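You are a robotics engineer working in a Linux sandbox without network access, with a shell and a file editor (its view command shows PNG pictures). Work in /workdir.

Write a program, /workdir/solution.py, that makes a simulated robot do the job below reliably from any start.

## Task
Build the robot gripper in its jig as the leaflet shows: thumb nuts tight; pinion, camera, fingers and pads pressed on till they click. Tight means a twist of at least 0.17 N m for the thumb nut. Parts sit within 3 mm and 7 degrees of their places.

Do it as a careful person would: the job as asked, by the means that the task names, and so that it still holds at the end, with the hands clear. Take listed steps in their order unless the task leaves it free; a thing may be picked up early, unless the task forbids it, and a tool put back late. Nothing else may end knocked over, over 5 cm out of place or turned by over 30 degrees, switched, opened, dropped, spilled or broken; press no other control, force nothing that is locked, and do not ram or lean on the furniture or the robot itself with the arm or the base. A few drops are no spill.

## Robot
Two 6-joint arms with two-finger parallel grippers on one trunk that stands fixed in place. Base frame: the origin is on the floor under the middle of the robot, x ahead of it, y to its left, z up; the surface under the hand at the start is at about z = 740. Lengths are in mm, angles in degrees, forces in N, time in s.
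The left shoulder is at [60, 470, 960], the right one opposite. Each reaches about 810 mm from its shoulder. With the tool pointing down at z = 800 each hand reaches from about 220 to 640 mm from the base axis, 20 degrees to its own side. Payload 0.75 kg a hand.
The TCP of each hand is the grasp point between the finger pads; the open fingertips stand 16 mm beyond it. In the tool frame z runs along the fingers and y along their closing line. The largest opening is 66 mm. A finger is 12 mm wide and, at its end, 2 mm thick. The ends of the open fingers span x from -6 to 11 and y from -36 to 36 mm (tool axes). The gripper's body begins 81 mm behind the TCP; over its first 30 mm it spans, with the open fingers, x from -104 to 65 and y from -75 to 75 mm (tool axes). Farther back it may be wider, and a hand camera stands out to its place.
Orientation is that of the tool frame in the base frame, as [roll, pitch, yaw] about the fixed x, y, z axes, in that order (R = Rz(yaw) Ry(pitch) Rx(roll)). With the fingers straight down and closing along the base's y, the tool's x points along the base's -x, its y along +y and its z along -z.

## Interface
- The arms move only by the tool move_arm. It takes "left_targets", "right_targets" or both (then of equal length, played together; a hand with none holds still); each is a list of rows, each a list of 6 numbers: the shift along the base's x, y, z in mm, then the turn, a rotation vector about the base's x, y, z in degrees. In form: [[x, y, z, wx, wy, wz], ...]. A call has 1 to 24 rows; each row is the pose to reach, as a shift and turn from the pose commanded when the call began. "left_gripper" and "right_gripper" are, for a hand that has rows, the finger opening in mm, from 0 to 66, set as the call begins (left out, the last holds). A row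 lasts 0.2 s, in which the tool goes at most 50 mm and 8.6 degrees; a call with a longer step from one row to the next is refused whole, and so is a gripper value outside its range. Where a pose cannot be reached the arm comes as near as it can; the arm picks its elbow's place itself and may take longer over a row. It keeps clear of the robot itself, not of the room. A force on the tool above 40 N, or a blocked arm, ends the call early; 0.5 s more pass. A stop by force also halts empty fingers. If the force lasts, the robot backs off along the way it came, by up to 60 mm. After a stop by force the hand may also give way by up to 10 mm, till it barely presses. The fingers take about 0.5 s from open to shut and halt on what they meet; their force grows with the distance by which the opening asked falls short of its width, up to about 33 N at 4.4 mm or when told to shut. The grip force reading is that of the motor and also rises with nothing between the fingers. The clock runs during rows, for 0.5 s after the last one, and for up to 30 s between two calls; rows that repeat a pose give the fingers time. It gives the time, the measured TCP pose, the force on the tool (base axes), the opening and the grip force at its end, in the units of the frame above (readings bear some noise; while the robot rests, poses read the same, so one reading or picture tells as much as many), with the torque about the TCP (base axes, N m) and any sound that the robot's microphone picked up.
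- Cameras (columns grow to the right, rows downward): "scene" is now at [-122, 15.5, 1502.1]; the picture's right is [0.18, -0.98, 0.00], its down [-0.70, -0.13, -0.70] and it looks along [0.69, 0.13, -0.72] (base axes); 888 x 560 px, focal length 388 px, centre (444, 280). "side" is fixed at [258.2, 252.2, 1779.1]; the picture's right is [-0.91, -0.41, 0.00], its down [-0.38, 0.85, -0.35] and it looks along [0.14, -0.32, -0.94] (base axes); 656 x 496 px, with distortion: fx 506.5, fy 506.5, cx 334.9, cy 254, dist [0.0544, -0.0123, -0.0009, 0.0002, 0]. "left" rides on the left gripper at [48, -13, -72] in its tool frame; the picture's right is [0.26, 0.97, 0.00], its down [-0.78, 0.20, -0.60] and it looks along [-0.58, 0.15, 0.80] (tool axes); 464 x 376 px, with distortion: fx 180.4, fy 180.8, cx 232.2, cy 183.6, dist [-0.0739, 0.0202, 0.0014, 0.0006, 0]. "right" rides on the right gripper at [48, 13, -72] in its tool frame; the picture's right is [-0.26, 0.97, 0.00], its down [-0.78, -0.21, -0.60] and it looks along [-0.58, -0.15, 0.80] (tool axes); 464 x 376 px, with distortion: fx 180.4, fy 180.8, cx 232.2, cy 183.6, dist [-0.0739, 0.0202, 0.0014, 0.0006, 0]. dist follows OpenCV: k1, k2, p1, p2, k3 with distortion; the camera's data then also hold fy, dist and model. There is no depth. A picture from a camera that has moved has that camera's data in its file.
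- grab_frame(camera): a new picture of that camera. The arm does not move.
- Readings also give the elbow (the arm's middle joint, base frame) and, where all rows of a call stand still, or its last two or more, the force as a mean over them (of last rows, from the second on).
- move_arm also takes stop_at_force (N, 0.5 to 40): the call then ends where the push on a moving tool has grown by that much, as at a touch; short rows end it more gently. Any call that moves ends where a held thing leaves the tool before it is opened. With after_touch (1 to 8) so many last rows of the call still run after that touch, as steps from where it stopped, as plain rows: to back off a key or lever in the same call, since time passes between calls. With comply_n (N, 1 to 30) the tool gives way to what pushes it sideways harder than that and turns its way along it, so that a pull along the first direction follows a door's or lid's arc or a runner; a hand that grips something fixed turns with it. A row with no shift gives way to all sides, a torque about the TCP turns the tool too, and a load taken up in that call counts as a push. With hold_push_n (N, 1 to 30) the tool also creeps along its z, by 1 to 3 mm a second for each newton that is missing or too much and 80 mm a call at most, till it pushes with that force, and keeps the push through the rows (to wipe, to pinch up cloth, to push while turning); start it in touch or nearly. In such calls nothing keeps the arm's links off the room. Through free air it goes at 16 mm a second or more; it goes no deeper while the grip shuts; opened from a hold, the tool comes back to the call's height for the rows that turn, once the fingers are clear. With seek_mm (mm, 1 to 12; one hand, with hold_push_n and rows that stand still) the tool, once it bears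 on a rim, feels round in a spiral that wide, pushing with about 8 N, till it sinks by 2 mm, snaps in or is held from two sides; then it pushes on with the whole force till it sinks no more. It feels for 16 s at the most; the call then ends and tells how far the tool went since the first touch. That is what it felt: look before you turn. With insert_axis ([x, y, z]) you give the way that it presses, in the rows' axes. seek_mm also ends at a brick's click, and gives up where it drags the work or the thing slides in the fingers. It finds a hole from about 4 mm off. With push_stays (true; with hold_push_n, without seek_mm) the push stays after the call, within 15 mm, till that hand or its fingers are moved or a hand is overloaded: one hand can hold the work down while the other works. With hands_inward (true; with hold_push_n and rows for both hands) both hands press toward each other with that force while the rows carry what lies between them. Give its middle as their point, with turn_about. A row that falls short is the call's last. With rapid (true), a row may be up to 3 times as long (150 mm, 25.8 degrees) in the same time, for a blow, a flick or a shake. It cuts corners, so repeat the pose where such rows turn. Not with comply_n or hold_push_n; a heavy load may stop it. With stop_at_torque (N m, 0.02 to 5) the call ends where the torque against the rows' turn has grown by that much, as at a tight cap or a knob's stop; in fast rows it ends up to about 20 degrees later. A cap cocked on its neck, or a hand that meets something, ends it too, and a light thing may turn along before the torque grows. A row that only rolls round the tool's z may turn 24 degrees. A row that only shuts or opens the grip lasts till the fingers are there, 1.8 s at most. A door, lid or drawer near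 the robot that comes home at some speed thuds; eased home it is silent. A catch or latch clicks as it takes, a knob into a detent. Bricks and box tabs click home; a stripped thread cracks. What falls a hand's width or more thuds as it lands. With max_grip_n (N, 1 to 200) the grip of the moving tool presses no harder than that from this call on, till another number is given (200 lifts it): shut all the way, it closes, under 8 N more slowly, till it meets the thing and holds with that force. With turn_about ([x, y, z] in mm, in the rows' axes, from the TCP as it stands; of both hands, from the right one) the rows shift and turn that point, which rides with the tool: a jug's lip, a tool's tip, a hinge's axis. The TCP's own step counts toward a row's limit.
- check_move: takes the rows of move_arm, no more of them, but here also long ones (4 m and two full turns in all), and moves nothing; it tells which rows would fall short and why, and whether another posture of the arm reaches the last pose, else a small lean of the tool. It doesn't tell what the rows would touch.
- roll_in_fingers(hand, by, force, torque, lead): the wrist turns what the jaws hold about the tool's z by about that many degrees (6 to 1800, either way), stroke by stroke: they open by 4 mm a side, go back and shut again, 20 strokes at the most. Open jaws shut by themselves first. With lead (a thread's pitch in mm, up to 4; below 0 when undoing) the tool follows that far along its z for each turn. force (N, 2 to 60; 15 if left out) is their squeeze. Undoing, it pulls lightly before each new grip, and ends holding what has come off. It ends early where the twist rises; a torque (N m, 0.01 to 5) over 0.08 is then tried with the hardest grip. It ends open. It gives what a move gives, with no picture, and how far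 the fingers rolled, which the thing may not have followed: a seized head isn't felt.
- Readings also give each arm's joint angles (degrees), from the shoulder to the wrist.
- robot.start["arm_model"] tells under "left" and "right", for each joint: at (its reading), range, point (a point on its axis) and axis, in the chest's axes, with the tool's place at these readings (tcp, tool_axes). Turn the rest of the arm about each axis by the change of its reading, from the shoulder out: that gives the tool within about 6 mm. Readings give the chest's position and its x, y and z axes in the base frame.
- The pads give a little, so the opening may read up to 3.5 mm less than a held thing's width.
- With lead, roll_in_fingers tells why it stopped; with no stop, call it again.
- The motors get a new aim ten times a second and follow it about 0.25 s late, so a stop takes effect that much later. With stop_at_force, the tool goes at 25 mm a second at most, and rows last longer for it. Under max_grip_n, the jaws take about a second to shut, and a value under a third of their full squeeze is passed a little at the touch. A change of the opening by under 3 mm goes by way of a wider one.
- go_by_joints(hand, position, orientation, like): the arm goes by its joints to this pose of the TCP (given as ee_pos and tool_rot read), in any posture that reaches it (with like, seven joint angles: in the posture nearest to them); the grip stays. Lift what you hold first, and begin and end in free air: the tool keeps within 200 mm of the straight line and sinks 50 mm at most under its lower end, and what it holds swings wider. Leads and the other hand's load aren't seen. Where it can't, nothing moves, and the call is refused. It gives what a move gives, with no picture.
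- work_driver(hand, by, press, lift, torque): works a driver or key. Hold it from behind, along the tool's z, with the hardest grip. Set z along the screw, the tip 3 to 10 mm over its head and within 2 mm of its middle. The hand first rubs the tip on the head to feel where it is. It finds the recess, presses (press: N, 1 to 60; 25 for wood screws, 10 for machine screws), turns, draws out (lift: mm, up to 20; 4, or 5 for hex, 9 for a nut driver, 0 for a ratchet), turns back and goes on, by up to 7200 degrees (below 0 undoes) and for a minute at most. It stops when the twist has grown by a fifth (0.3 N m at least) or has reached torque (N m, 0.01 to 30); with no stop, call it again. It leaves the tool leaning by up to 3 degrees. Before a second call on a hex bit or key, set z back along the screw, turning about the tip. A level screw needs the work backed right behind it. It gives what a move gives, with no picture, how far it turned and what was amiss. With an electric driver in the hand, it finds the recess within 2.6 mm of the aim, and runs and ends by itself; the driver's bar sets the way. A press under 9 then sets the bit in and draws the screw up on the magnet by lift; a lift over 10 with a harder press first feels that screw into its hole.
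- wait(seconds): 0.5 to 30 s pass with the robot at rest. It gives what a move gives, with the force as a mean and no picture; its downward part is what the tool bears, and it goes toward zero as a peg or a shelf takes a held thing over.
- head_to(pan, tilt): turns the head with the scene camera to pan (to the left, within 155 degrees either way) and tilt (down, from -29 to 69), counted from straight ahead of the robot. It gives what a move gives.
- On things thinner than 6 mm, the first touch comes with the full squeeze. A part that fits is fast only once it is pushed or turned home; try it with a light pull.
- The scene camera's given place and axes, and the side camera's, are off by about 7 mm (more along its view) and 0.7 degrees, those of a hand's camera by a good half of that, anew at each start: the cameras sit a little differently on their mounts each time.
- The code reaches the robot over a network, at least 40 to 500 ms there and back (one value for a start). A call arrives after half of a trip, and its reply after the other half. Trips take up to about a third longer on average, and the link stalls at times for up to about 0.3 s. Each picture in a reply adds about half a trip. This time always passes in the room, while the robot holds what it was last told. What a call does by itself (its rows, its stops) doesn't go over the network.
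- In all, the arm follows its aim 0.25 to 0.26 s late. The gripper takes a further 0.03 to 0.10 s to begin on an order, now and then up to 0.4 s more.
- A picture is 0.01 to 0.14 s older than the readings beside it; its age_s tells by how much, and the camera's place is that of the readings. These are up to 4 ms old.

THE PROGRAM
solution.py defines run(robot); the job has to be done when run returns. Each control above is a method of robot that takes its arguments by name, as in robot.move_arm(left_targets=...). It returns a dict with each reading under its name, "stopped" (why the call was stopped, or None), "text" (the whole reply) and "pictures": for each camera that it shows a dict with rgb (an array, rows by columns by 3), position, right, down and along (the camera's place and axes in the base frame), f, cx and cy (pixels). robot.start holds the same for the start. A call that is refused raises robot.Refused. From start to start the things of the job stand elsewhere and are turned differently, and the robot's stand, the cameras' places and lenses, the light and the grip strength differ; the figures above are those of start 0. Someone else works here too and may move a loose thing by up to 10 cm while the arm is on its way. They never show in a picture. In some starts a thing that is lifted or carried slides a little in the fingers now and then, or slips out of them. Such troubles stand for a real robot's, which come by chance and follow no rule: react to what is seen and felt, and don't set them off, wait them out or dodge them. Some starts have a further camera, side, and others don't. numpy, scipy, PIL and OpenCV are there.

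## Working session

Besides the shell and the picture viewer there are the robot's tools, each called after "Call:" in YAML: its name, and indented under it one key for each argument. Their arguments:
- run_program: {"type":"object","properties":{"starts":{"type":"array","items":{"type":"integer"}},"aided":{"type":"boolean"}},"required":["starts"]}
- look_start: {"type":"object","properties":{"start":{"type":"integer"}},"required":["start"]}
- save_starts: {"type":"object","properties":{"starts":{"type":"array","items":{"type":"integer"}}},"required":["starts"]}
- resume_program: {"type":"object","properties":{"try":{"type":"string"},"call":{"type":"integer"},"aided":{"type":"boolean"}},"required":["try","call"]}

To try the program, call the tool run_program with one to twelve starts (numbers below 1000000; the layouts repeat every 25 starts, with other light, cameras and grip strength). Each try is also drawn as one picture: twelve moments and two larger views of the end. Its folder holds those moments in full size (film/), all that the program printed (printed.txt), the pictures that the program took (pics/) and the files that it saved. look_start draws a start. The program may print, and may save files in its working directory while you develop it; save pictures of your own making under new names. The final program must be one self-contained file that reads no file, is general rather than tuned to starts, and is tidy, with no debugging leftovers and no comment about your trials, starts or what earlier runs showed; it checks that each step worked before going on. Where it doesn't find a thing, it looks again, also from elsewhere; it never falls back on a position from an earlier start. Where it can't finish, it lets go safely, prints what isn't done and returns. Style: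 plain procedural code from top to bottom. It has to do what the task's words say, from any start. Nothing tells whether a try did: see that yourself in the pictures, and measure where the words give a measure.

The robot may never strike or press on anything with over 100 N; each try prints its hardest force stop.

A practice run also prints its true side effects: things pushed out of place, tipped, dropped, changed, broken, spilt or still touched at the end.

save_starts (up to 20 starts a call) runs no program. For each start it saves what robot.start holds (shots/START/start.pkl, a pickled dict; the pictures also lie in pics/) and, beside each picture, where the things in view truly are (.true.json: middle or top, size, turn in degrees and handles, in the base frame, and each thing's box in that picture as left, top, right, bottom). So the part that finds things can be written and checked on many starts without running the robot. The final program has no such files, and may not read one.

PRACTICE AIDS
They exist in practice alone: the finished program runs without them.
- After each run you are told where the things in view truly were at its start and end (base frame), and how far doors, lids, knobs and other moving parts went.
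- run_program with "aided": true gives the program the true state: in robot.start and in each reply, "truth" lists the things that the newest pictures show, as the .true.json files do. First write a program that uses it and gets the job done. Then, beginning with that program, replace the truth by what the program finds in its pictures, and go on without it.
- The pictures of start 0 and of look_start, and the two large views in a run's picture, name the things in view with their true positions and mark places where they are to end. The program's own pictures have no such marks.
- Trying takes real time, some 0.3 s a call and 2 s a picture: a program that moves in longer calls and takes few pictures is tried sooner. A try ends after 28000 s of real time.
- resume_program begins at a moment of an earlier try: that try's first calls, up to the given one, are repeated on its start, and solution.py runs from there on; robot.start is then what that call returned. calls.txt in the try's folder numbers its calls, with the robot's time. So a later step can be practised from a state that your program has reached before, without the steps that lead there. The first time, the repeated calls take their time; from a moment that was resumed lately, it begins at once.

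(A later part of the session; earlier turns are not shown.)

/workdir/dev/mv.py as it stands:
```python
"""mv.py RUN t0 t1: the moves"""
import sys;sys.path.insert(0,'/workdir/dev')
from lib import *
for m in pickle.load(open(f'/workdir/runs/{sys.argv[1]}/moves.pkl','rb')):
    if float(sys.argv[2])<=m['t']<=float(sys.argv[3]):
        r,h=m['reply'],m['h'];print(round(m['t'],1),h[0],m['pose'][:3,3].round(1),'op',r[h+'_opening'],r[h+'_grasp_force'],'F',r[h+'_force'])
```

```bash
cd /workdir; cat dev/src/e_arms.py dev/src/f_look.py
```

```text
# ---------------------------------------------------------------- moving the arms
#
# A joint sags under the arm's weight and sticks within a band about its aim, so each aim is
# set off by that much from the angle that is wanted. A push is asked for by a further offset.

SAG = np.array([0, 0.15, 0.15, 1.4, 0.5, 0])
BAND = np.array([0.17, 0.8, 0.42, 0.05, 0.17, 0.17])
STIFFNESS = np.array([43, 105, 200, 78, 37, 10]) * DEG
MOUNTS = {"left": frame((48.6, -12.8, -73.5), turn(-31.2, -24.0, 72.4)),
          "right": frame((48.6, 12.8, -73.5), turn(-25.7, -33.4, 100.8))}
MARGINS = np.array([3, 3, 9, 3, 4, 3])
TIP = np.array([3.3, 0, 15.8])


def read_pose(hand):
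    rotation = Rotation.from_euler("xyz", world.reply[hand + "_tool_rot"], degrees=True)
    return frame(world.reply[hand + "_ee_pos"], rotation.as_matrix())


def sharpened(hand, q, T):
    """Joint angles near q that agree with the finer reading of the tool's pose."""
    rough = chain(hand, q)[0]
    J = jacobian(hand, q, rough[:3, 3])
    return q + np.linalg.solve(J.T @ J + np.eye(6), J.T @ offset(rough, T))


def read_joints(hand):
    return sharpened(hand, np.delete(world.reply[hand + "_joint angles"], 2) * JOINT_SIGNS[hand], read_pose(hand))


def add_arm(hand):
    q = read_joints(hand)
    arm = Record(hand=hand, side=np.sign(SHOULDERS[hand][1]), q=q, torques=weight_torques(hand, q), errors=np.zeros(15),
                 slot=new_slot(ARM_ERRORS), aim=q, aim_lost=True, opening=66.0, held=None,
                 mount=inverse(read_pose(hand)) @ make_view(world.reply["pictures"][hand]).T)
    world.arms.append(arm)
    arm.tool = add_body("hand", arm, np.eye(4), DRIFT)
    arm.palm = add_body(hand + " palm", arm.tool, np.eye(4), np.zeros(6))
    arm.camera = add_body("camera", arm.tool, MOUNTS[hand], [3.2, 3.2, 3.8, 0.4, 0.4, 0.4])
    arm.tool.shape, arm.tool.halo, arm.palm.halo = fingers_shape(66), 0.6, 3.0


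def other_arm(arm):
    return world.arms[arm is world.arms[0]]


def take_reply(reply):
    world.reply = reply
    world.heard += reply["text"]
    for arm in world.arms:
        q = read_joints(arm.hand)
        moved = offset(chain(arm.hand, arm.q)[0], chain(arm.hand, q)[0])
        kept = 0.999 * np.exp(-np.linalg.norm(moved / [250, 250, 250, 50, 50, 50]))
        fade(arm.tool, kept)
        loosen(arm.tool, DRIFT * np.sqrt(1 - kept ** 2))
        arm.tool.local = nudged(np.eye(4), kept * offset(np.eye(4), arm.tool.local))
        arm.q, arm.torques, arm.opening = q, weight_torques(arm.hand, q), reply[arm.hand + "_opening"]
        arm.tool.shape = fingers_shape(max(round(arm.opening), 0))
    refresh()


def reset_aim(arm):
    """Makes the commanded pose the one that is read now."""
    q = solve_joints(arm.hand, read_pose(arm.hand)).clip(JOINT_LOW - MARGINS, JOINT_HIGH + 3)
    T = chain(arm.hand, q)[0]
    try:
        take_reply(world.robot.go_by_joints(
            hand=arm.hand, position=T[:3, 3].tolist(), like=np.insert(q * JOINT_SIGNS[arm.hand], 2, 0).tolist(),
            orientation=Rotation.from_matrix(T[:3, :3]).as_euler("xyz", degrees=True).tolist()))
        arm.aim, arm.aim_lost = q, bool(world.reply["stopped"])
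    except world.robot.Refused:
        log('  RESET REFUSED')
        arm.aim_lost = True


def check_loads():
    for arm in world.arms:
        if arm.held and (arm.opening < arm.width - 4.2 or "left the tool" in world.reply["text"]):
            part, arm.held = arm.held, None
            suppose(part, world.table, standing(*part.T[:2, 3], TABLE, yaw_of(part.T)), np.zeros(6))
            raise Trouble(f"the {part.kind} slipped out")


def drive(arm, aims, opening=None, rest=0, pace=1.0, **options):
    """Takes the arm's aim through a list of joint angles; tells whether it went all the way."""
    if arm.aim_lost:
        reset_aim(arm)
    path = [arm.aim]
    for aim in aims:
        start, aim = path[-1], np.clip(aim, JOINT_LOW - MARGINS, JOINT_HIGH + 3)
        rates = [jacobian(arm.hand, q, chain(arm.hand, q)[1][3]) @ (aim - start) for q in np.linspace(start, aim, 5)]
        rows = max((np.linalg.norm(np.reshape(rates, (-1, 2, 3)), axis=2) / [46, 8]).max(), abs(aim - start).max() / 14)
        count = int(rows / pace) + 1
        path += list(np.linspace(start, aim, count + 1)[1:])
    path = path[1:] + path[-1:] * rest
    if opening is not None:
        options[arm.hand + "_gripper"] = float(np.clip(opening, 0, 66))
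    for first in range(0, len(path), 24):
        begin = chain(arm.hand, arm.aim)[0]
        options[arm.hand + "_targets"] = [offset(begin, chain(arm.hand, q)[0]).tolist() for q in path[first:first + 24]]
        take_reply(world.robot.move_arm(**options))
        short = bool(world.reply["stopped"]) or "out of reach" in world.reply["text"]
        arm.aim, arm.aim_lost = arm.q if short else path[first:first + 24][-1], short or arm.aim_lost
        check_loads()
        if short:
            return False
    return True


def joints_for(arm, T):
    """The joint readings at which the tool truly has a pose, or each of many."""
    q = solve_joints(arm.hand, T @ inverse(arm.tool.local), LINKS + arm.errors[12:])
    return q - arm.errors[:6] - arm.errors[6:12] * (weight_torques(arm.hand, q) if q.ndim == 1 else arm.torques)


def joints_near(arm, T, q):
    return q + wrap(joints_for(arm, T) - q)


def pose_at(arm, q):
    return chain(arm.hand, true_joints(arm, q, arm.torques), LINKS + arm.errors[12:])[0] @ arm.tool.local


def aim_for(arm, q, way):
    """The aim that brings the joints to q when they arrive moving that way (-1 to 1)."""
    return q - weight_torques(arm.hand, q) * SAG + BAND * way


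def aim_at(arm, T, near):
    return near + wrap(solve_joints(arm.hand, T) - near)


def aims_through(arm, stations):
    """The aims that take the joints through a list of angles in free air."""
    aims, last, way = [], arm.q, None
    for q in stations:
        before, way = way, np.clip((q - last) / 0.04, -1, 1)
        if before is None or abs(way - before) @ BAND > 0.5:
            aims.append(aim_for(arm, last, 0.8 * way))
        aims.append(aim_for(arm, q, way))
        last = q

    # A turn of under half a degree is ignored unless it comes by way of a larger one.
    before, after = (chain(arm.hand, aim)[0] for aim in aims[-2:])
    if np.linalg.norm(offset(before, after)[3:]) < 0.6:
        turned = aim_at(arm, frame(before[:3, 3], after[:3, :3]), aims[-1])
        aims[-2:-1] = [turned - [0, 0, 0, 0, 0, np.copysign(1.1, way[5])], turned]
    return aims


def go(arm, stations, opening=None, rest=2, pace=1.0):
    """Takes the joints through a list of angles. After a halt that no obstacle caused, it goes on from there."""
    for _ in range(3):
        if drive(arm, aims_through(arm, stations), opening, rest, pace):
            return
        if world.reply["stopped"] and "left the tool" not in world.reply["text"]:
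            break
        stations = stations[max(np.argmin([abs(q - arm.q).max() for q in stations]) - 1, 0):]
    raise Trouble(f"the {arm.hand} arm was stopped on its way")


def glide(arm, poses, opening=None, rest=2, pace=0.3):
    """Takes the tool through poses close by."""
    go(arm, [joints_near(arm, T, arm.q) for T in poses], opening, rest, pace)


def sink(arm, step, further=0.0):
    """Goes on down by a step, mending small errors on the way. The aim does not turn, as every turn adds scatter."""
    T, places, axes = chain(arm.hand, arm.q)
    outward = np.cross(axes[1], UP)
    slack = (arm.q[0] - arm.aim[0] + BAND[0] * np.clip(step @ axes[1] / 0.3, -1, 1)) * DEG
    sideways = step @ axes[1] + slack * (apply(T, TIP) - places[0]) @ outward
    limit = abs(step[2]) / 6
    shift = sideways * axes[1] + np.clip(step @ outward, -limit, limit) * outward + step[2] * UP
    T = nudged(chain(arm.hand, arm.aim)[0], np.r_[shift, 0, 0, 0])
    aims = [aim_at(arm, raised(T, -depth), arm.aim) for depth in np.arange(0, further + 0.1, 1.25)]
    if not drive(arm, aims, rest=1, pace=0.1):
        raise Trouble(f"the {arm.hand} arm was stopped in a small step")


def push_offset(arm, point, force):
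    """The offset of the aims at which a point on the tool bears down with a force."""
    return jacobian(arm.hand, arm.q, point)[2] * -force / 1000 / DEG / STIFFNESS


def relax(arm):
    """Takes all push out of the aims, so that the arm stays where it is."""
    drive(arm, [aim_for(arm, arm.q, 0)], pace=0.6)


def grip(arm, opening, squeeze=200.0):
    for _ in range(2):
        if drive(arm, [arm.aim], opening, rest=3, max_grip_n=squeeze):
            break


def leaning(heading, lean, roll=0.0):
    """The tool's axes when its fingers point down and by lean toward a heading."""
    return about(2, heading) @ about(1, -np.asarray(lean)) @ np.diag([-1.0, 1, -1]) @ about(2, roll)


def heading_to(arm, point):
    return np.arctan2(point[1] - SHOULDERS[arm.hand][1], point[0] - SHOULDERS[arm.hand][0]) / DEG


def within_limits(q):
    return ((q > JOINT_LOW) & (q < JOINT_HIGH)).all(-1)


def parking(arm):
    return frame((330, 400 * arm.side, 980), leaning(-15 * arm.side, 10))


# ---------------------------------------------------------------- looking

def snap(arm):
    reply = world.robot.grab_frame(camera=arm.hand)
    view = make_view(reply["pictures"][arm.hand])
    world.heard += reply["text"]
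    arm.q = sharpened(arm.hand, arm.q, view.T @ inverse(arm.mount))
    refresh()
    view.camera, view.T = arm.camera, arm.camera.T
    return view


def in_the_way(view, body):
    """The bodies that may hide a part of this one."""
    bodies = [other for other in solid_bodies() if other is not body
              and not (other.kind.endswith("palm") and other.parent is view.camera.parent)] + [body]
    towards = np.array([apply(other.T, other.shape.middle) for other in bodies]) - view.T[:3, 3]
    away, radius = np.linalg.norm(towards, axis=1), np.array([other.shape.radius + 3 for other in bodies])
    half = np.where(radius < away, np.arcsin(np.minimum(radius / away, 1)), np.pi)
    apart = np.arccos(np.clip(unit(towards) @ unit(towards[-1]), -1, 1))
    return list(itertools.compress(bodies, (apart < half + half[-1]) & (away - radius < away[-1] + radius[-1])))


def evidence(view, body, line, reach):
    """What the edges near an outline say of the body's pose: information, pull, and how well they fit."""
    found, clear = find_edges(view, line, reach)
    J = np.c_[np.einsum("nij,nj->ni", lever(line.points, PIVOT, line.slopes), line.normal), line.contour]
    near = 1 / (1 + (found / max(reach / 3.5, 0.5)) ** 2)
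    weight = clear * near ** 1.5 * np.minimum(line.length, 6) / 3 / max(reach / 5, 0.4) ** 2
    A, g = J.T @ (J * weight[:, None]), J.T @ (weight * found)

    # Blur makes an outline look a little wider or narrower, and no model is exact.
    width = A[:6, 6] / (A[6, 6] + 1 / 0.25 ** 2)
    A, g = A[:6, :6] - np.outer(width, A[6, :6]), g[:6] - width * g[6]
    middle = body.T @ frame(body.shape.middle)
    flaw = np.c_[own_twists(middle) * np.repeat([0.08, 0.2 / body.shape.radius / DEG], 3),
                 np.r_[middle[:3, 3] - view.T[:3, 3], 0, 0, 0] * 0.15 / body.shape.radius]
    soften = np.linalg.inv(np.eye(6) + A @ flaw @ flaw.T)
    share = line.length * np.where(line.contour, 1.0, 0.5)
    return soften @ A, soften @ g, np.sqrt(clear) * (abs(found) < 1.0) @ share / share.sum()


def observe(view, body, least=0.45, keep=True):
    """Finds a body near where it is expected and, if it fits well enough, takes that in. Returns the fit."""
    view.T = view.camera.T
    if not in_picture(view, project(view, apply(body.T, body.shape.corners))[0]).any():
        return None
    others = in_the_way(view, body)
    line = outline(view, body, others)
    if line.length.sum() < 25:
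        return None
    memory, step = remember(), np.zeros(len(world.cov))
    H = body.J - view.camera.J
    S = H @ world.cov @ H.T + 1e-8 * np.eye(6)
    J = np.einsum("nij,nj->ni", lever(line.points, PIVOT, line.slopes), line.normal)
    if np.sqrt(np.mean(dot(J @ S, J))) > 1.2:
        wanted = inverse(view.T) @ search(view, body, line, np.linalg.cholesky(S) * 1.3) @ body.T
        for _ in range(3):
            motion = view.camera.T @ wanted @ inverse(body.T)
            step += world.cov @ H.T @ np.linalg.solve(S + 1e-3 * np.eye(6), offset(frame(PIVOT), motion @ frame(PIVOT)))
            correct(memory, step)
    for reach in (4, 3, 2, 1.5):
        view.T, H = view.camera.T, body.J - view.camera.J
        line = outline(view, body, others, line.index if reach in (3, 1.5) else None)
        if line.length.sum() < 20:
            fit = 0.0
            break
        A, g, fit = evidence(view, body, line, reach)
        gain = world.cov @ H.T @ np.linalg.inv(np.eye(6) + A @ H @ world.cov @ H.T)
        step = gain @ (g + A @ H @ step)
        correct(memory, step)
    if keep and fit >= least:
        world.cov = world.cov - gain @ A @ (H @ world.cov)
        world.cov = (world.cov + world.cov.T) / 2
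    else:
        correct(memory, 0 * step)
    view.T = view.camera.T
    return fit
```

```bash
cd /workdir; for s in 1 3; do echo "== $s"; grep -A40 "ABSENT TEST" runs/029_start$s/log.txt | grep -v "  obs" | grep -A1 "ABSENT TEST" | grep -v "ABSENT\|^--" | cut -c1-140; done; cat dev/lg; cat dev/parts.py
```

```text
== 1
[138] SEATED battery 0.24 [-0.  0.  0.  0.  0.  0.] free 0.37 [-0.  0. 12.  0.  0.  0.] 0.0 [(309.0, 188.0, 760.0, -101.0)]
[276] SEATED controller 0.31 [ 0. -0.  0.  0.  0. -0.] free 0.45 [-0.43 -0.43 10.57  0.37  6.16  0.21] 0.0 [(384.0, 152.0, 760.0, -71.0)]
[555] SEATED servo 0.16 [-0.  0. -0. -0.  0.  0.] free 0.47 [ 0.37 -0.76  3.94  1.49  0.83  0.94] 0.0 [(459.0, 154.0, 767.0, -80.0)]
[669] SEATED deck 0.32 [ 0.  0.  0. -0. -0.  0.] free 0.33 [ 0.  0. 36. -0. -0.  0.] 0.0 [(527.0, 198.0, 751.0, -93.0)]
== 3
[169] SEATED battery 0.31 [-0. -0.  0. -0. -0. -0.] free 0.53 [ 1.63  0.2  -1.23 -0.29  5.18  0.03] 0.0 [(364.0, 380.0, 760.0, -89.0)]
[279] SEATED controller 0.29 [ 0.  0.  0. -0. -0. -0.] free 0.47 [-0.41 -0.18  5.43 -0.27  0.13  0.29] 0.0 [(414.0, 297.0, 760.0, -72.0)]
[377] SEATED servo 0.39 [ 0.  0. -0. -0.  0.  0.] free 0.46 [ 0.27 -0.28 20.15 -1.77 -0.58 -1.21] 0.0 [(456.0, 165.0, 767.0, -108.0)]
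[472] SEATED deck 0.33 [ 0.  0. -0. -0.  0.  0.] free 0.35 [ 0.  0. -0. -0.  0.  0.] 0.0 [(529.0, 329.0, 751.0, -79.0)]
[571] SEATED pinion 0.36 [-0. -0. -0. -0. -0. -0.] free 0.42 [-0.68  1.53 15.69 -1.07  0.76 -0.  ] 0.0 [(541.0, 471.0, 745.0, -97.0)]
[652] SEATED blue rack 0.28 [-0.  0.  0. -0.  0. -0.] free 0.44 [-2.62 -0.04 11.64 -4.6  -1.49  1.74] -0.6 [(464.0, -223.0, 757.0, -86.0)]
[821] SEATED orange rack 0.45 [-0.29 -0.77 -0.03  0.15  0.04  0.23] free 0.47 [-4.65 -1.23  8.26  1.28 -3.08  0.7 ] 0.0 [(393.0, -81.0, 757.
[959] SEATED spacer 0.17 [ 0.  0.  0. -0.  0. -0.] free 0.39 [ 0.4  -1.07 17.51  1.06  0.76  0.01] 0.0 [(403.0, -252.0, 746.0, -50.0), (516.
[1109] SEATED spacer 0.26 [-0.  0. -0. -0. -0. -0.] free 0.44 [-0.84 -3.88 18.1   4.73  0.85 -0.02] 0.0 [(403.0, -252.0, 746.0, -50.0), (555
[1200] SEATED roller 0.35 [-0. -0. -0. -0.  0.  0.] free 0.38 [-0. -0.  8. -0.  0.  0.] 0.0 [(554.0, 1.0, 772.0, 90.0), (466.0, -57.0, 745.0
[1294] SEATED roller 0.33 [ 0.  0.  0. -0. -0.  0.] free 0.46 [-2.56 -1.65  2.43  3.02 -2.26 -0.01] 0.0 [(554.0, 1.0, 772.0, 90.0), (579.0, 
[1418] SEATED cover 0.28 [-0. -0. -0.  0.  0.  0.] free 0.37 [-0. -0. 16.  0.  0.  0.] 0.0 [(637.0, 340.0, 748.0, -101.0)]
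[1540] SEATED palm camera 0.15 [-0.  0. -0.  0. -0.  0.] free 0.27 [-0. -0. 12.  0. -0.  0.] 0.0 [(668.0, -85.0, 749.0, -94.0)]
[1646] SEATED thumb nut 0.21 [ 0.  -0.   6.2  0.  -0.  -0. ] free 0.2 [ 0.  0. 12.  0. -0. -0.] 0.0 [(604.0, -151.0, 751.0, -69.0), (556.0, 
[2091] SEATED thumb nut 0.24 [-0.  0.  4.  0. -0. -0.] free 0.3 [-0.  0.  4.  0. -0. -0.] 0.0 [(604.0, -151.0, 751.0, -69.0), (556.0, 108.0,
[2661] SEATED blue finger 0.16 [ 0.  0. -0. -0.  0. -0.] free 0.27 [ 0. -0.  4. -0.  0. -0.] -1.9 []
[2805]   SLID orange rack 1.0 0.61 0.81
[2927] SEATED blue pad 0.41 [ 0.03  0.05 -0.1   0.02 -0.01 -0.13] free 0.41 [-0.    0.02 12.01 -0.01  0.    0.01] -1.7 []
[3067] SEATED orange pad 0.26 [ 0. -0. -0. -0. -0. -0.] free 0.46 [ 0.51  1.54  3.02 -0.4   3.64 -0.66] 0.3 []
#!/bin/bash
# lg RUN t0 t1 [obs]
awk -v a=$2 -v b=$3 -F'[][]' '$2+0>=a && $2+0<=b' /workdir/runs/$1/log.txt | grep -v "${4:+@@@}   obs" | sed -E 's/np.float64\((.{4})[0-9]*\)/\1/g; s/\.0([,)])/\1/g; s/(twist.*\] [-0-9.]+) \[.*/\1/; s/ doubt.*//; s/  +/ /g; s/([0-9]\.[0-9])[0-9]([] ].*\])/\1\2/g' | cut -c1-190
import sys,re;sys.path.insert(0,'/workdir/dev')
from lib import *
import collections
D=collections.defaultdict(list)
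for d in sorted(glob.glob(f'/workdir/runs/{sys.argv[1]}*')):
    for l in open(d+'/log.txt'):
        m=re.match(r'\[(\d+)\] PART ([a-z ]+) ([\d.]+) \[(.*?)\] (\S+) (\S+) (.*)',l)
        if m:
            t,k,sc,p,yaw,tilt,tr=m.groups();p=np.array(p.split(),float);tr=eval(tr)
            c=apply(standing(*p,float(yaw)),shape_of(k).middle)
            e=min([np.linalg.norm(c[:2]-x[:2]) for x in tr],default=np.nan)
            D[k.split()[-1]].append(f"{d.split('start')[-1]}:{float(sc):.2f}"[:]+('' if not e>4 else f"/{e:.0f}@{t}")+('T' if float(tilt)>20 else ''))
for k in D:print(k,*D[k])
```

```bash
cd /workdir; for s in 1 2 3 6 8 10 11 12 14 21; do echo "== $s"; grep "TROUBLE" runs/029_start$s/log.txt | cut -c1-100; done
```

```text
== 1
[463] TROUBLE the controller did not find its place
[815] TROUBLE the deck did not find its place
[856] TROUBLE the right arm has no clear way
[856] TROUBLE the right arm has no clear way
[876] TROUBLE the right arm has no clear way
[1011] TROUBLE the deck is nowhere to be seen
[1176] TROUBLE the deck is nowhere to be seen
[1343] TROUBLE the deck is nowhere to be seen
[1509] TROUBLE the deck is nowhere to be seen
== 2
[468] TROUBLE the servo slipped out
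[1496] TROUBLE the cover did not find its place
[1646] TROUBLE the cover did not find its place
[1706] TROUBLE the cover slipped out
[1872] TROUBLE the cover did not find its place
[2077] TROUBLE the cover did not find its place
[2262] TROUBLE the cover did not find its place
[2430] TROUBLE the cover did not find its place
[2611] TROUBLE the cover did not find its place
== 3
== 6
[1147] TROUBLE the roller is not where it was
[1377] TROUBLE no grip brings the palm camera to its place
[1396] TROUBLE no grip brings the palm camera to its place
[1417] TROUBLE no grip brings the palm camera to its place
[1437] TROUBLE no grip brings the palm camera to its place
[1456] TROUBLE no grip brings the palm camera to its place
[1475] TROUBLE no grip brings the palm camera to its place
[1494] TROUBLE no grip brings the palm camera to its place
[1513] TROUBLE no grip brings the palm camera to its place
== 8
[511] TROUBLE the servo slipped out
[1907] TROUBLE no grip brings the palm camera to its place
[1930] TROUBLE no grip brings the palm camera to its place
[1953] TROUBLE no grip brings the palm camera to its place
[1977] TROUBLE no grip brings the palm camera to its place
[2000] TROUBLE no grip brings the palm camera to its place
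[2023] TROUBLE no grip brings the palm camera to its place
[2046] TROUBLE no grip brings the palm camera to its place
[2069] TROUBLE no grip brings the palm camera to its place
== 10
[1073] TROUBLE the roller did not find its place
[1345] TROUBLE no grip brings the palm camera to its place
[1360] TROUBLE no grip brings the palm camera to its place
[1375] TROUBLE no grip brings the palm camera to its place
[1391] TROUBLE no grip brings the palm camera to its place
[1407] TROUBLE no grip brings the palm camera to its place
[1422] TROUBLE no grip brings the palm camera to its place
[1438] TROUBLE no grip brings the palm camera to its place
[1454] TROUBLE no grip brings the palm camera to its place
== 11
[1996] TROUBLE the thumb nut did not get tight
[2702] TROUBLE the thumb nut did not get tight
[3359] TROUBLE the thumb nut did not get tight
== 12
[2341] TROUBLE the blue finger did not find its place
[2669] TROUBLE the orange finger did not find its place
[3045] TROUBLE the right arm has no clear way
== 14
[488] TROUBLE the deck did not find its place
[536] TROUBLE the left arm has no clear way
[541] TROUBLE the left arm has no clear way
[545] TROUBLE the left arm has no clear way
[550] TROUBLE the left arm has no clear way
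[553] TROUBLE the left arm has no clear way
[558] TROUBLE the left arm has no clear way
[566] TROUBLE the left arm has no clear way
== 21
[1472] TROUBLE no grip brings the palm camera to its place
[2205] TROUBLE the thumb nut did not get tight
[3278] TROUBLE no grip brings the orange pad to its place
[3299] TROUBLE no grip brings the orange pad to its place
[3319] TROUBLE no grip brings the orange pad to its place
[3340] TROUBLE no grip brings the orange pad to its place
[3361] TROUBLE no grip brings the orange pad to its place
[3382] TROUBLE no grip brings the orange pad to its place
```

```bash
cd /workdir; dev/lg 029_start14 380 570
```

```text
[395] PART deck 0.7 [538.95 275.78 740. ] 83 0 [(537, 273, 751, -97)]
[395] hop left 58 lean 40 True [ -7. 51. 80. -48. 60. -60.] [ -31. 61. 48. -42. 56. -100.]
[407] lowered 3 [-1.9 0.07 -0.24 0.12 0.44 0.11]
[410] in hand [ 0.1 -0.0 0.3 -0.26 -0.38 0.01] 57.7
[427] over 3 [-1.0 1.16 2.1 -0.06 0.1 0.09] 43
[432] over 2 [-2.1 1.33 1.25 0.36 0.52 0.17] 43
[438] over 2 [-2.0 -0.7 1.71 -0.08 0.08 -0.17] 43
[445] over 3 [-3.7 -0.11 1.92 0.28 0.57 -0.11] 43
[450] over 2 [-2.3 0.05 0.83 -0.06 0.06 -0.19] 43
[456] over 2 [-1.8 1.61 2.17 -0.26 0.25 0.2 ] 43
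[462] over 3 [-1.3 0.3 2.05 0.05 0. 0.29] 43
[464] land [-1.2 0.1 -7.24 0.03 0.12 0.17]
[467] before 0.5 [ 3.9 -2.92 27.22 -2.5 -0.98 -0.09] 0.0 [-13, 13.1, 22.9]
[469] before 2 [ 3.5 -5.55 1.24 -2.98 -0.89 0.06] 0.0 [-5.6, 1.6, 3.7]
[472] SLID deck 2.5 0.27 0.81
[472] held -0.0 0.1 24.4 [ 0.8 -0.12 20.57 0.22 -7.04 0.46]
[479] over 3 [-1.7 0.08 0.85 -0.05 -0.45 0.27] 24.4
[481] land [-1.8 0.18 -2.63 -0.23 -0.41 0.11]
[483] before 0.5 [ 2.4 -0.55 20.55 -1.61 -0.8 0.24] 3.0 [-17.2, 13.9, 19.9]
[485] before 2 [ 4.8 0.45 20.69 -3.2 -1.34 -0.15] 3.0 [-10.5, 11.5, 15.7]
[488] held 17.1 1.5 21.2 [ 5.1 1.3 22.02 -1.16 -0.87 0.49]
[488] TROUBLE the deck did not find its place
[500] SOUND stopped in row 4 (left hand): the force on the tool passed its limit at 40 N (the readings are from after the stop); the commanded pose is now the measured one
[502] SHORT [ -5.1 57.18 71.03 -51.92 71.08 -62.03] [ -5.18 61.49 69.01 -52.44 69.5 -58.09] [ -5.19 57.55 70.16 -52.19 71.13 -63.81]
[508] SOUND stopped in row 5 (left hand): the force on the tool passed its limit at 40 N (the readings are from after the stop); the commanded pose is now the measured one
[510] SHORT [ -5.2 57.2 70.94 -51.86 71.16 -61.63] [ -5.22 61.48 69.03 -52.51 69.49 -58.08] [ -5.22 57.59 70.11 -52.26 70.98 -63.61]
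[516] SOUND stopped in row 5 (left hand): the force on the tool passed its limit at 40 N (the readings are from after the stop); the commanded pose is now the measured one
[518] SHORT [ -5.3 57.34 70.72 -51.9 71.08 -61.84] [ -5.32 61.49 69.03 -52.71 69.29 -58.23] [ -5.33 57.73 69.79 -52.39 70.85 -64.03]
[521] SOUND heard: thud
[531] SEATED deck 0.3 [ 0. 0. 0. -0. 0. 0.] free 0.38 [-0.43 0.03 -1.02 -1.3 0.44 0.03] 0.0 [(468, 272, 751, -122)]
[536] TROUBLE the left arm has no clear way
[541] TROUBLE the left arm has no clear way
[545] TROUBLE the left arm has no clear way
[550] TROUBLE the left arm has no clear way
[553] TROUBLE the left arm has no clear way
[558] TROUBLE the left arm has no clear way
[566] TROUBLE the left arm has no clear way
[570] cpu 61
```

```bash
cd /workdir; cat dev/src/b_shapes.py | sed -n 1,138p
```

```text
# ---------------------------------------------------------------- the robot's hand, the jig and the parts

def finger_solids(opening):
    blade = [(x, y, 15.8) for x in (8.25, -1.6) for y in (0.1, 2.0)]
    blade += [(-27.5, 7.3, -57), (20.6, 6.1, -45), (-27.5, 28.5, -57), (20.6, 28.5, -45)]
    knuckle = [(17.5 + 9.9 * np.sin(a), y, -50 + 9.9 * np.cos(a)) for a in np.arange(-10, 170, 15) * DEG for y in (6.3, 26.6)]
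    root = [(x, y, z) for x in (-18.7, 20.7) for y in (7.7, 24.5) for z in (-57, -85)]
    return [("robot", (np.array(points) + [0, opening / 2, 0]) * [1, side, 1], 0.0)
            for side in (-1, 1) for points in (blade, knuckle, root)]


def palm_solids(side):
    block = apply(frame((-81, 0, -104), turn(0, 25, 0)), box("", -21, 21, -22, 22, -24, 0)[1])
    camera = apply(frame((55, 15 * side, -82), turn(0, 0, 15 * side) @ turn(0, -37, 0)), box("", -9, 9, -9, 9, -9, 9)[1])
    return [box("robot", -23, 24, -70, 70, -100, -81), box("robot", -62, 45, -30, 30, -135, -100),
            box("robot", -26, 26, -32, 32, -225, -135), ("robot", block, 0.0), ("robot", camera, 0.0)]


def jig_model():
    solids = [box("wood", -115, 115, -55.2, 55.2, 0, 7)]
    solids += [box("wood", 85.6 * s, 97.5 * s, -20, 20, 7, 22.8) for s in (-1, 1)]
    solids += [box("wood", 48.2 * s, 76 * s, 29.5 * t, 41.5 * t, 7, 22.8) for s in (-1, 1) for t in (-1, 1)]
    return solids, []


def housing_model():
    solids = [box("grey", -84.8, 84.8, -28.9, 28.9, 0, 36)]
    solids += [lathe("steel", [(2.9, 36), (2.9, 79), (2.3, 79.6)], x) for x in (-72, 72)]
    return solids, [rect(26.35, 41.65, -19.5, 19.5, 36), rect(-30.65, 10.65, -10.45, 10.45, 36),
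                    rect(-59.55, -40.45, -16.5, 16.5, 36)]


def frustum(stuff, x, y, levels, shift=0.0):
    """A block of half widths x and y, drawn in by some millimetres at each of its levels."""
    return stuff, np.vstack([rect(shift - x + d, shift + x - d, d - y, y - d, z) for d, z in levels]), 0.0


def pack_model(stuff, x, y):
    return [frustum(stuff, x, y, [(1.1, 0), (0, 1.1), (0, 39.4)])], []


def servo_model():
    return [frustum("black", 19.85, 9.85, [(0.8, 0), (0, 0.8), (0, 8.8)]), box("red", -19.85, 19.85, -9.85, 9.85, 8.8, 28.6),
            box("black", -19.85, 19.85, -9.85, 9.85, 28.6, 39), lathe("black", [(5.6, 39), (5.6, 44.4)], 10),
            lathe("brass", [(2.85, 44.4), (2.85, 53.9), (2.05, 54.9)], 10)], []


def deck_model():
    solids = [box("white", -84.9, 84.9, -28.9, 28.9, 0, 11.5)]
    solids += [lathe("steel", [(2.4, 11.5), (2.4, 21.5), (1.9, 22)], 0, y) for y in (-23.45, 23.45)]
    for s, t in itertools.product((-1, 1), (-1, 1)):
        solids += [box("white", 14.2 * s, 51.8 * s, 17.8 * t, 20.15 * t, 11.5, 16.25),
                   box("white", 13.2 * s, 19.8 * s, 6.05 * t, 8.35 * t, 11.5, 16.25)]
    return solids, [ring(6.4, 11.5), ring(3.7, 11.5, -72), ring(3.7, 11.5, 72)]


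def cover_model():
    solids = [box("steel", -84.8, 84.8, -28.75, 28.75, 0, 7), lathe("steel", [(2.95, 7), (2.95, 14.3), (2.4, 14.9)])]
    return solids, [ring(3.8, 7, x) for x in (-72, 72)] + [rect(24.4 * s, 51.6 * s, -5.9, 5.9, 7) for s in (-1, 1)]


def tube_model(stuff, radius, height, bore):
    return [lathe(stuff, [(radius, 0.1), (radius, height)])], [ring(bore, height, sides=12)]


def rack_model(stuff):
    return [box(stuff, -62.85, -7.05, 9.3, 16.9, 0, 11.9), box(stuff, -7.05, 6.95, -6.9, 16.9, 0, 11.9),
            box(stuff, -5, 5, -5, 5, 11.9, 32.3)], []


def camera_model():
    return [lathe("black", [(11.8, 0.2), (11.8, 13.8)]), lathe("black", [(7.25, 13.8), (7.25, 19)])], []


def nut_model():
    return [lathe("brass", [(7.45, 0), (7.45, 11.8)]), lathe("brass", [(11.7, 11.8), (11.7, 21.8)])], [ring(2.85, 21.8, sides=12)]


def finger_model(stuff):
    slope = np.vstack([rect(-10.8, 10.7, -10.5, 10.5, 16), rect(-10.8, 2.7, -10.5, 10.5, 39.9)])
    return [box(stuff, -10.8, 10.8, -10.75, 10.75, 0, 16, 1.0), (stuff, slope, 1.0),
            box(stuff, -8.65, -0.7, -7.95, 7.95, 39.9, 59.2)], []


def pad_model(stuff):
    a = (np.arange(12) + 0.5) * np.pi / 6
    x, y = 4.8 * np.sign(np.cos(a)) + 3.28 * np.cos(a), 8.8 * np.sign(np.sin(a)) + 3.28 * np.sin(a)
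    return [(stuff, np.vstack([np.c_[x, y, np.full(12, z)] for z in (0.2, 25.9)]), 1.0)], []


MODELS = {"jig": jig_model(), "housing": housing_model(), "deck": deck_model(), "cover": cover_model(),
          "battery": pack_model("yellow", 9, 15.95), "controller": pack_model("green", 7, 18.9), "servo": servo_model(),
          "pinion": tube_model("brass", 9.0, 10.9, 2.95), "roller": tube_model("steel", 6.1, 11, 2.6),
          "spacer": tube_model("black", 7.75, 12.7, 3.2), "palm camera": camera_model(), "thumb nut": nut_model(),
          "blue rack": rack_model("blue"), "orange rack": rack_model("orange"),
          "blue finger": finger_model("blue"), "orange finger": finger_model("orange"),
          "blue pad": pad_model("blue"), "orange pad": pad_model("orange"),
          "left palm": (palm_solids(-1), []), "right palm": (palm_solids(1), [])}


# The turn about its upright axis after which a part is the same again; 0 for round parts.
SYMMETRY = {"pinion": 0, "roller": 0, "spacer": 0, "palm camera": 0, "thumb nut": 0, "battery": 180, "controller": 180,
            "deck": 180, "cover": 180, "blue pad": 180, "orange pad": 180}


@functools.cache
def shape_of(kind):
    return make_shape(*MODELS[kind])


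@functools.cache
def fingers_shape(opening):
    return make_shape(finger_solids(opening))


@functools.cache
def rests_of(kind):
    """The poses in which a part can rest with its middle over the origin, upright first."""
    shape = shape_of(kind)
    hulls = [ConvexHull(solid[1]) for solid in shape.solids]
    centre = np.average([hull.points.mean(0) for hull in hulls], 0, [hull.volume for hull in hulls])
    planes = faces_and_edges(shape.corners)[0]
    feet = centre - (planes @ np.r_[centre, 1])[:, None] * planes[:, :3]
    downs = planes[(np.c_[feet, np.ones(len(feet))] @ planes.T).max(1) < 1e-3, :3]
    if SYMMETRY.get(kind) == 0:
        downs = [-UP, np.array([1.0, 0, 0])] + [UP] * (len(shape.solids) > 1)
    elif kind in SYMMETRY:
        downs = downs[downs @ [1, 0.1, 0] > -0.01]
    rests = []
    for down in sorted(downs, key=lambda d: d[2]):
        R = Rotation.align_vectors([-UP], [down])[0].as_matrix()
        heights = shape.corners @ R[2]
        foot = shape.corners[heights < heights.min() + 0.3]
        if SYMMETRY.get(kind) == 0 or np.linalg.svd(foot - foot.mean(0))[1][1] > 4:
            rests.append(frame((*-(R @ shape.middle)[:2], -heights.min()), R))
    return rests
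```

```bash
cd /workdir; dev/lg 029_start14 456 490 obs; cat dev/v.py; python dev/mv.py 029_start14 460 490
```

```text
[456] over 2 [-1.8 1.61 2.17 -0.26 0.25 0.2 ] 43
[460] obs 100 r housing 0.6 [-0.08 -0.02 0.02 0. -0. -0.01]
[460] obs 101 l deck 0.8 [ 0.01 0.01 0.02 -0.03 -0.03 -0. ]
[460] obs 100 r deck 0.7 [-0.14 0.02 0.05 0.05 0. -0. ]
[460] obs 101 l deck 0.8 [ 0.02 0.02 0.03 -0.03 -0.06 -0. ]
[460] obs 100 r deck 0.7 [-0.15 0.01 0.03 0.05 0.02 -0. ]
[462] over 3 [-1.3 0.3 2.05 0.05 0. 0.29] 43
[464] land [-1.2 0.1 -7.24 0.03 0.12 0.17]
[467] before 0.5 [ 3.9 -2.92 27.22 -2.5 -0.98 -0.09] 0.0 [-13, 13.1, 22.9]
[469] before 2 [ 3.5 -5.55 1.24 -2.98 -0.89 0.06] 0.0 [-5.6, 1.6, 3.7]
[472] obs 103 l housing 0.1 [ 0. 0. 0. 0. -0. 0.]
[472] obs 102 r housing 0.5 [ 0.21 0.07 -0.09 0.02 -0.01 0.06]
[472] obs 103 l deck 0.2 [-0. -0. 0. -0. -0. -0.]
[472] obs 102 r deck 0.2 [ 0. -0. 0. -0. 0. -0.]
[472] obs 103 l deck 0.3 [-0. -0. 0. -0. -0. -0.]
[472] obs 102 r deck 0.3 [ 0. -0. 0. -0. 0. -0.]
[472] obs 103 l deck 0.8 [ 0.15 7.21 20.53 3.89 -6.4 0.84]
[472] obs 102 r deck 0.7 [-0.02 0.47 -0.38 -0. 0.09 -0.01]
[472] SLID deck 2.5 0.27 0.81
[472] held -0.0 0.1 24.4 [ 0.8 -0.12 20.57 0.22 -7.04 0.46]
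[477] obs 105 l housing 0.5 [ 0.37 -0.31 -0.17 -0.01 0.01 -0.07]
[477] obs 104 r housing 0.7 [ 0.29 0.07 -0.06 0.01 0.01 0.01]
[477] obs 105 l deck 0.8 [-0.02 -0.05 0.07 0.22 -0.12 -0.02]
[477] obs 104 r deck 0.7 [ 0.32 -0.55 0.19 0.02 -0.02 0.05]
[477] obs 105 l deck 0.8 [-0.01 -0.06 0.09 0.24 -0.12 -0.01]
[477] obs 104 r deck 0.7 [ 0.32 -0.54 0.17 0. -0.02 0.06]
[479] over 3 [-1.7 0.08 0.85 -0.05 -0.45 0.27] 24.4
[481] land [-1.8 0.18 -2.63 -0.23 -0.41 0.11]
[483] before 0.5 [ 2.4 -0.55 20.55 -1.61 -0.8 0.24] 3.0 [-17.2, 13.9, 19.9]
[485] before 2 [ 4.8 0.45 20.69 -3.2 -1.34 -0.15] 3.0 [-10.5, 11.5, 15.7]
[488] obs 107 l housing 0.1 [ 0. 0. 0. -0. 0. 0.]
[488] obs 106 r housing 0.5 [-0.4 -0.41 -0.01 -0.08 0.04 -0.05]
[488] obs 107 l deck 0.8 [-0.0 0.76 0.24 3.49 0.02 1.38]
[488] obs 106 r deck 0.7 [-0.14 0.32 -0.26 0.06 0.1 0.02]
[488] obs 107 l deck 0.8 [-0.07 0.85 0.21 3.57 0.14 1.43]
[488] obs 106 r deck 0.7 [-0.13 0.23 -0.23 0.01 0.03 -0.02]
[488] held 17.1 1.5 21.2 [ 5.1 1.3 22.02 -1.16 -0.87 0.49]
[488] TROUBLE the deck did not find its place
"""v.py RUN kind radius n n ...   close-ups (fitted outline if observed, else expected); radius 0 = whole pictures"""
import sys;sys.path.insert(0,'/workdir/dev')
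from lib import *
r,kind,rad=sys.argv[1],sys.argv[2],float(sys.argv[3]);N=[int(a) for a in sys.argv[4:]];O={}
r=r if 'start' in r else r+'*'
try:
    f=open(glob.glob(f'/workdir/runs/{r}/obs.pks')[0],'rb')
    while True:n,k,T,fit=pickle.load(f);O[n,k]=T
except Exception:pass
ims=[]
for p in stream(r,N):
    B=pbodies(p)
    for (n,k),T in O.items():
        if n==p['n']:
            c=[b for b in B if b.kind==k]
            if c:min(c,key=lambda b:np.linalg.norm(b.T[:3,3]-(p['T']@T)[:3,3])).T=p['T']@T
    if rad:
        b=min([b for b in B if kind in b.kind],key=lambda b:np.linalg.norm(b.T[:3,3]-apply(p['tool'],(10,0,40)))-(b.T[2,3]>760)*100);c=apply(b.T,b.shape.middle)
        near=[b]+[x for x in B if x is not b and np.linalg.norm(apply(x.T,x.shape.middle)-c)<x.shape.radius+rad]
        im=shown(p,near,c,rad,330,1.5,B) if not os.environ.get('RAW') else upright(p,c,rad,330,1.5).astype('u1')
    else:im=overlay(pview(p),[b for b in B if kind in b.kind],B,1,gain=1.4)
    ims.append(cv2.putText(np.ascontiguousarray(im),f"{p['n']} {p['cam'][0]} t{p['t']:.0f}",(3,12),0,.45,(255,0,0)))
mont(ims,min(len(ims),4 if rad else 3))
461.4 l [554.2  47.7 847.6] op 57.7 20.0 F [1.7, -0.1, 3.6]
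462.4 l [553.9  47.8 845.7] op 57.7 19.9 F [2.0, -0.8, 3.2]
464.3 l [553.9  47.6 836.4] op 57.7 20.0 F [-3.8, 2.9, 2.5]
466.9 l [556.6  43.  827.3] op 57.7 20.0 F [-13.0, 13.1, 22.9]
469.3 l [554.9  41.1 801.2] op 54.6 19.7 F [-5.6, 1.6, 3.7]
471.1 l [555.8  40.2 799.8] op 54.6 19.9 F [-13.3, 6.8, 8.0]
472.0 l [555.   40.2 799.9] op 54.6 19.9 F [-10.1, 5.2, -0.2]
475.4 l [553.5  41.2 816.8] op 54.6 20.9 F [-9.9, 6.1, 4.2]
476.6 l [554.3  41.  811.6] op 54.6 20.5 F [1.7, -0.5, 3.2]
478.3 l [553.5  40.9 807.4] op 54.6 19.5 F [2.0, -0.3, 2.5]
479.4 l [552.8  41.5 804.2] op 54.6 20.1 F [2.5, -1.8, 2.2]
481.2 l [552.8  41.6 800.7] op 54.6 19.5 F [-15.1, 8.5, 5.8]
483.0 l [556.2  38.7 799.4] op 54.2 19.0 F [-17.2, 13.9, 19.9]
484.9 l [558.8  38.3 799.4] op 54.6 19.8 F [-10.5, 11.5, 15.7]
486.9 l [559.3  37.6 798.7] op 54.6 20.4 F [-26.4, 20.6, 21.6]
488.0 l [558.9  38.1 800.2] op 54.6 20.4 F [-19.1, 11.6, 1.4]
```

```bash
cd /workdir; python dev/v.py 029_start14 deck 0 100 101 102 103 106 107
```

```text
(no output)
```

View /tmp/m.png

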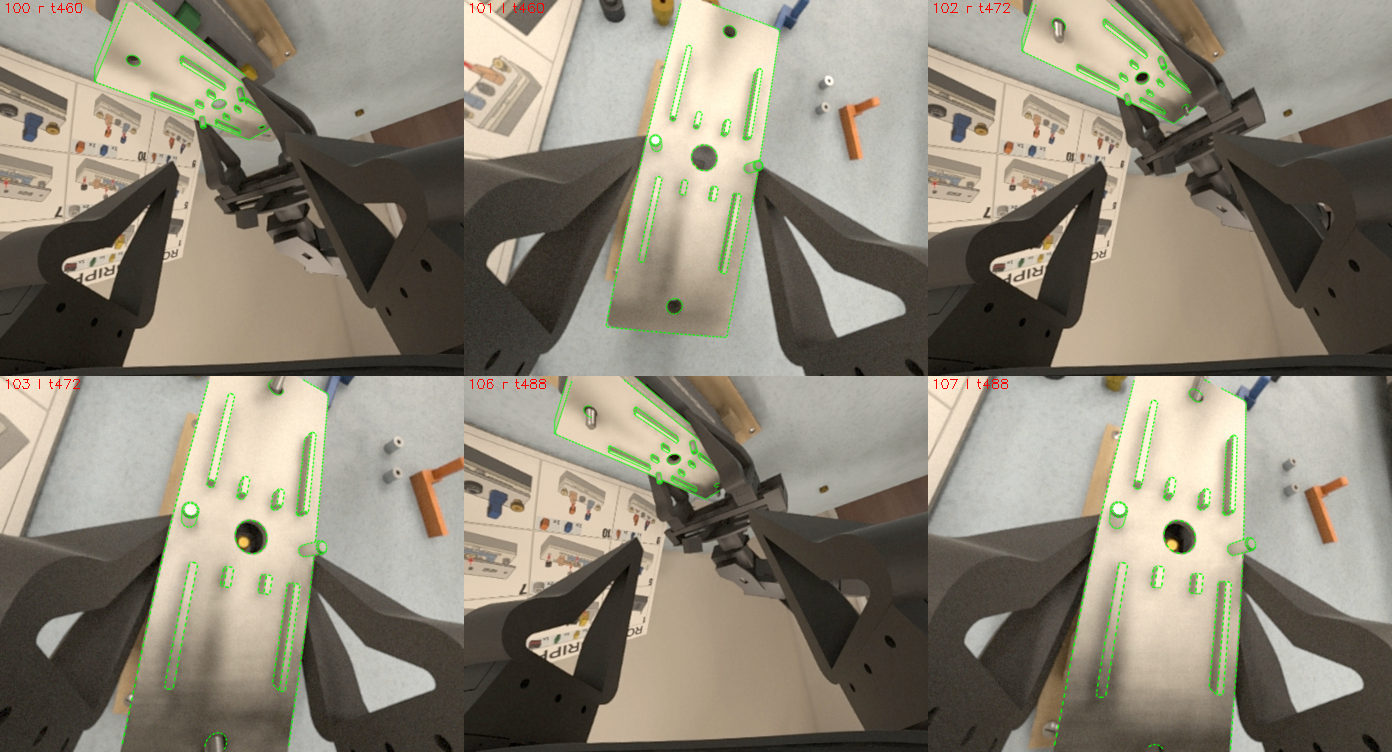

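```bash
cd /workdir; dev/lg 029_start1 280 470 | grep -v " over "; dev/lg 029_start1 669 880
```

```text
[294] PART controller 0.7 [383.24 154.73 740. ] 109 0 [(384, 152, 760, -71)]
[294] hop left 14 lean 0 False [-46. 35. 94. 2. 50. 115.] [-59. 41. 83. 2. 56. 16.]
[314] lowered 3 [ 0.9 -1.06 -0.98 -0.09 -0. -0.03]
[318] in hand [-0.4 -0.1 0.75 0.1 -0.02 0.21] 12.8
[329] left at [-0.5 0.07 -0.02 -0.02 -0.03 -0.12]
[329] hop right 14 lean 16 True [ 60. 51. 63. 12. 56. 128.] [ 41. 57. 49. -14. 63. -135.]
[346] lowered 4 [-0.7 0.19 0.47 0.37 -0.14 0.31]
[350] in hand [-0.0 -0.95 -0.05 0.48 0.33 0.01] 12.8
[373] land [ 1.9 0.22 -1.66 0.6 -1.08 -0.27]
[380] land [ 2.0 -0.24 -1.12 0.56 -1.3 0.08]
[389] SLID controller 1.0 0.65 0.79
[397] land [ 1.6 -0.64 -0.36 0.47 -1.17 -0.22]
[410] land [-0.6 -0.19 -0.07 0.53 -1. 0.09]
[411] land [ 2.2 -0.43 -0.62 0.85 -1.68 0.2 ]
[418] land [-0.2 -0.2 -1.31 0.09 0.49 0.25]
[420] land [ 1.7 -0.2 -1.52 0.3 -0.06 -0.02]
[424] SLID controller 1.0 0.7 0.9
[434] SLID controller 1.0 0.7 0.89
[444] land [1.4 0.7 0.27 0.31 0.37 0.08]
[456] land [ 1.2 -0.95 0.79 0.09 -0.49 -0.05]
[463] land [ 1.4 0.56 0.27 0.33 -0.06 0.13]
[463] TROUBLE the controller did not find its place
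[669] SEATED deck 0.3 [ 0. 0. 0. -0. -0. 0.] free 0.33 [ 0. 0. 36. -0. -0. 0.] 0.0 [(527, 198, 751, -93)]
[691] PART deck 0.7 [525.17 201.5 740. ] 88 0 [(527, 198, 751, -93)]
[691] hop left 58 lean 0 False [ -31. 52. 66. 2. 61. -118.] [-55. 47. 76. 2. 56. -84.]
[718] lowered 8 [ 0.7 -0.66 -1.42 0.04 0.1 0.11]
[722] in hand [ 0. 0.0 0.91 -0.08 -0.25 -0.09] 57.4
[733] left at [-0.5 0.92 -0.02 -0. 0.01 -0.12]
[733] hop right 58 lean 32 True [ 67. 50. 76. -38. 33. -115.] [ 31. 60. 48. 30. 61. 107.]
[759] lowered 8 [-0.2 -0.58 0.25 -0.28 0.2 0.06]
[762] in hand [-0.3 -0.2 -0.38 -0.03 -0.2 -0.17] 57.5
[787] over 2 [-0.0 -1.58 2.58 0.23 -0.02 -0.33] 43
[793] over 3 [-1.1 1.33 0.27 -0.11 0.03 0.08] 43
[799] over 2 [-0.6 -0.98 2.95 0.01 -0.15 0.16] 43
[800] land [ 0.8 0.56 2. 0.51 -0.43 0.32]
[802] land [ 1.5 1.13 -2.84 0.76 -0.58 0.56]
[805] before 0.5 [ 8.3 2.7 25.69 2.37 -2.65 1.68] 0.0 [-3.7, -7.1, 25.9]
[807] before 2 [11.7 3.95 20.95 3.93 -4.13 3.08] 0.0 [-1.1, -5.3, 20.7]
[810] SLID deck 2.5 0.26 0.83
[810] held 15.1 -0.1 47.1 [ 8.1 -2.92 30.34 -10.93 0.97 6.63]
[815] over 1 [-4.9 -1.84 -3.47 -4.63 1.34 -0.2 ] 43.0
[815] TROUBLE the deck did not find its place
[819] SOUND stopped in row 6 (right hand): the force on the tool passed its limit at 40 N (the readings are from after the stop); the commanded pose is now the measured one
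[821] SHORT [28.2 52.16 65.89 54.21 46.71 84.91] [28.28 42.05 61.91 47.11 53.6 96.64] [28.19 51.65 64.03 48.89 50.61 92.53]
[822] SOUND stopped in row 7 (right hand): the force on the tool passed its limit at 40 N (the readings are from after the stop); the commanded pose is now the measured one
[824] SHORT [28.1 51.65 64.03 48.89 50.61 92.53] [ 28.19 42.61 59.5 43.5 57.82 102.45] [28. 51.62 61.88 44.99 54.38 99.41]
[825] SOUND stopped in row 5 (right hand): the force on the tool passed its limit at 40 N (the readings are from after the stop); the commanded pose is now the measured one
[827] SHORT [28. 51.6 61.88 44.99 54.38 99.41] [ 28. 43.43 56.93 40.85 61.7 108.03] [ 27.78 51.45 59.71 41.59 58.34 105.82]
[840] SEATED deck 0.3 [-0. 0. 0. -0. -0. 0.] free 0.6 [ 1.28 -2.17 40.09 0.79 -3.69 -3.26] 0.0 [(549, -69, 835, -94)]
[856] TROUBLE the right arm has no clear way
[856] TROUBLE the right arm has no clear way
[869] SEATED deck 0.3 [-0. 0. 0. -0. -0. 0.] free 0.68 [ 2.37 -2.93 41.03 0.26 -3.66 -3.28] 0.0 [(549, -69, 835, -94)]
[869] hop right 58 lean 32 True [ 32. 55. 48. 24. 64. 116.] [ 31. 60. 47. 30. 61. 107.]
[876] TROUBLE the right arm has no clear way
```

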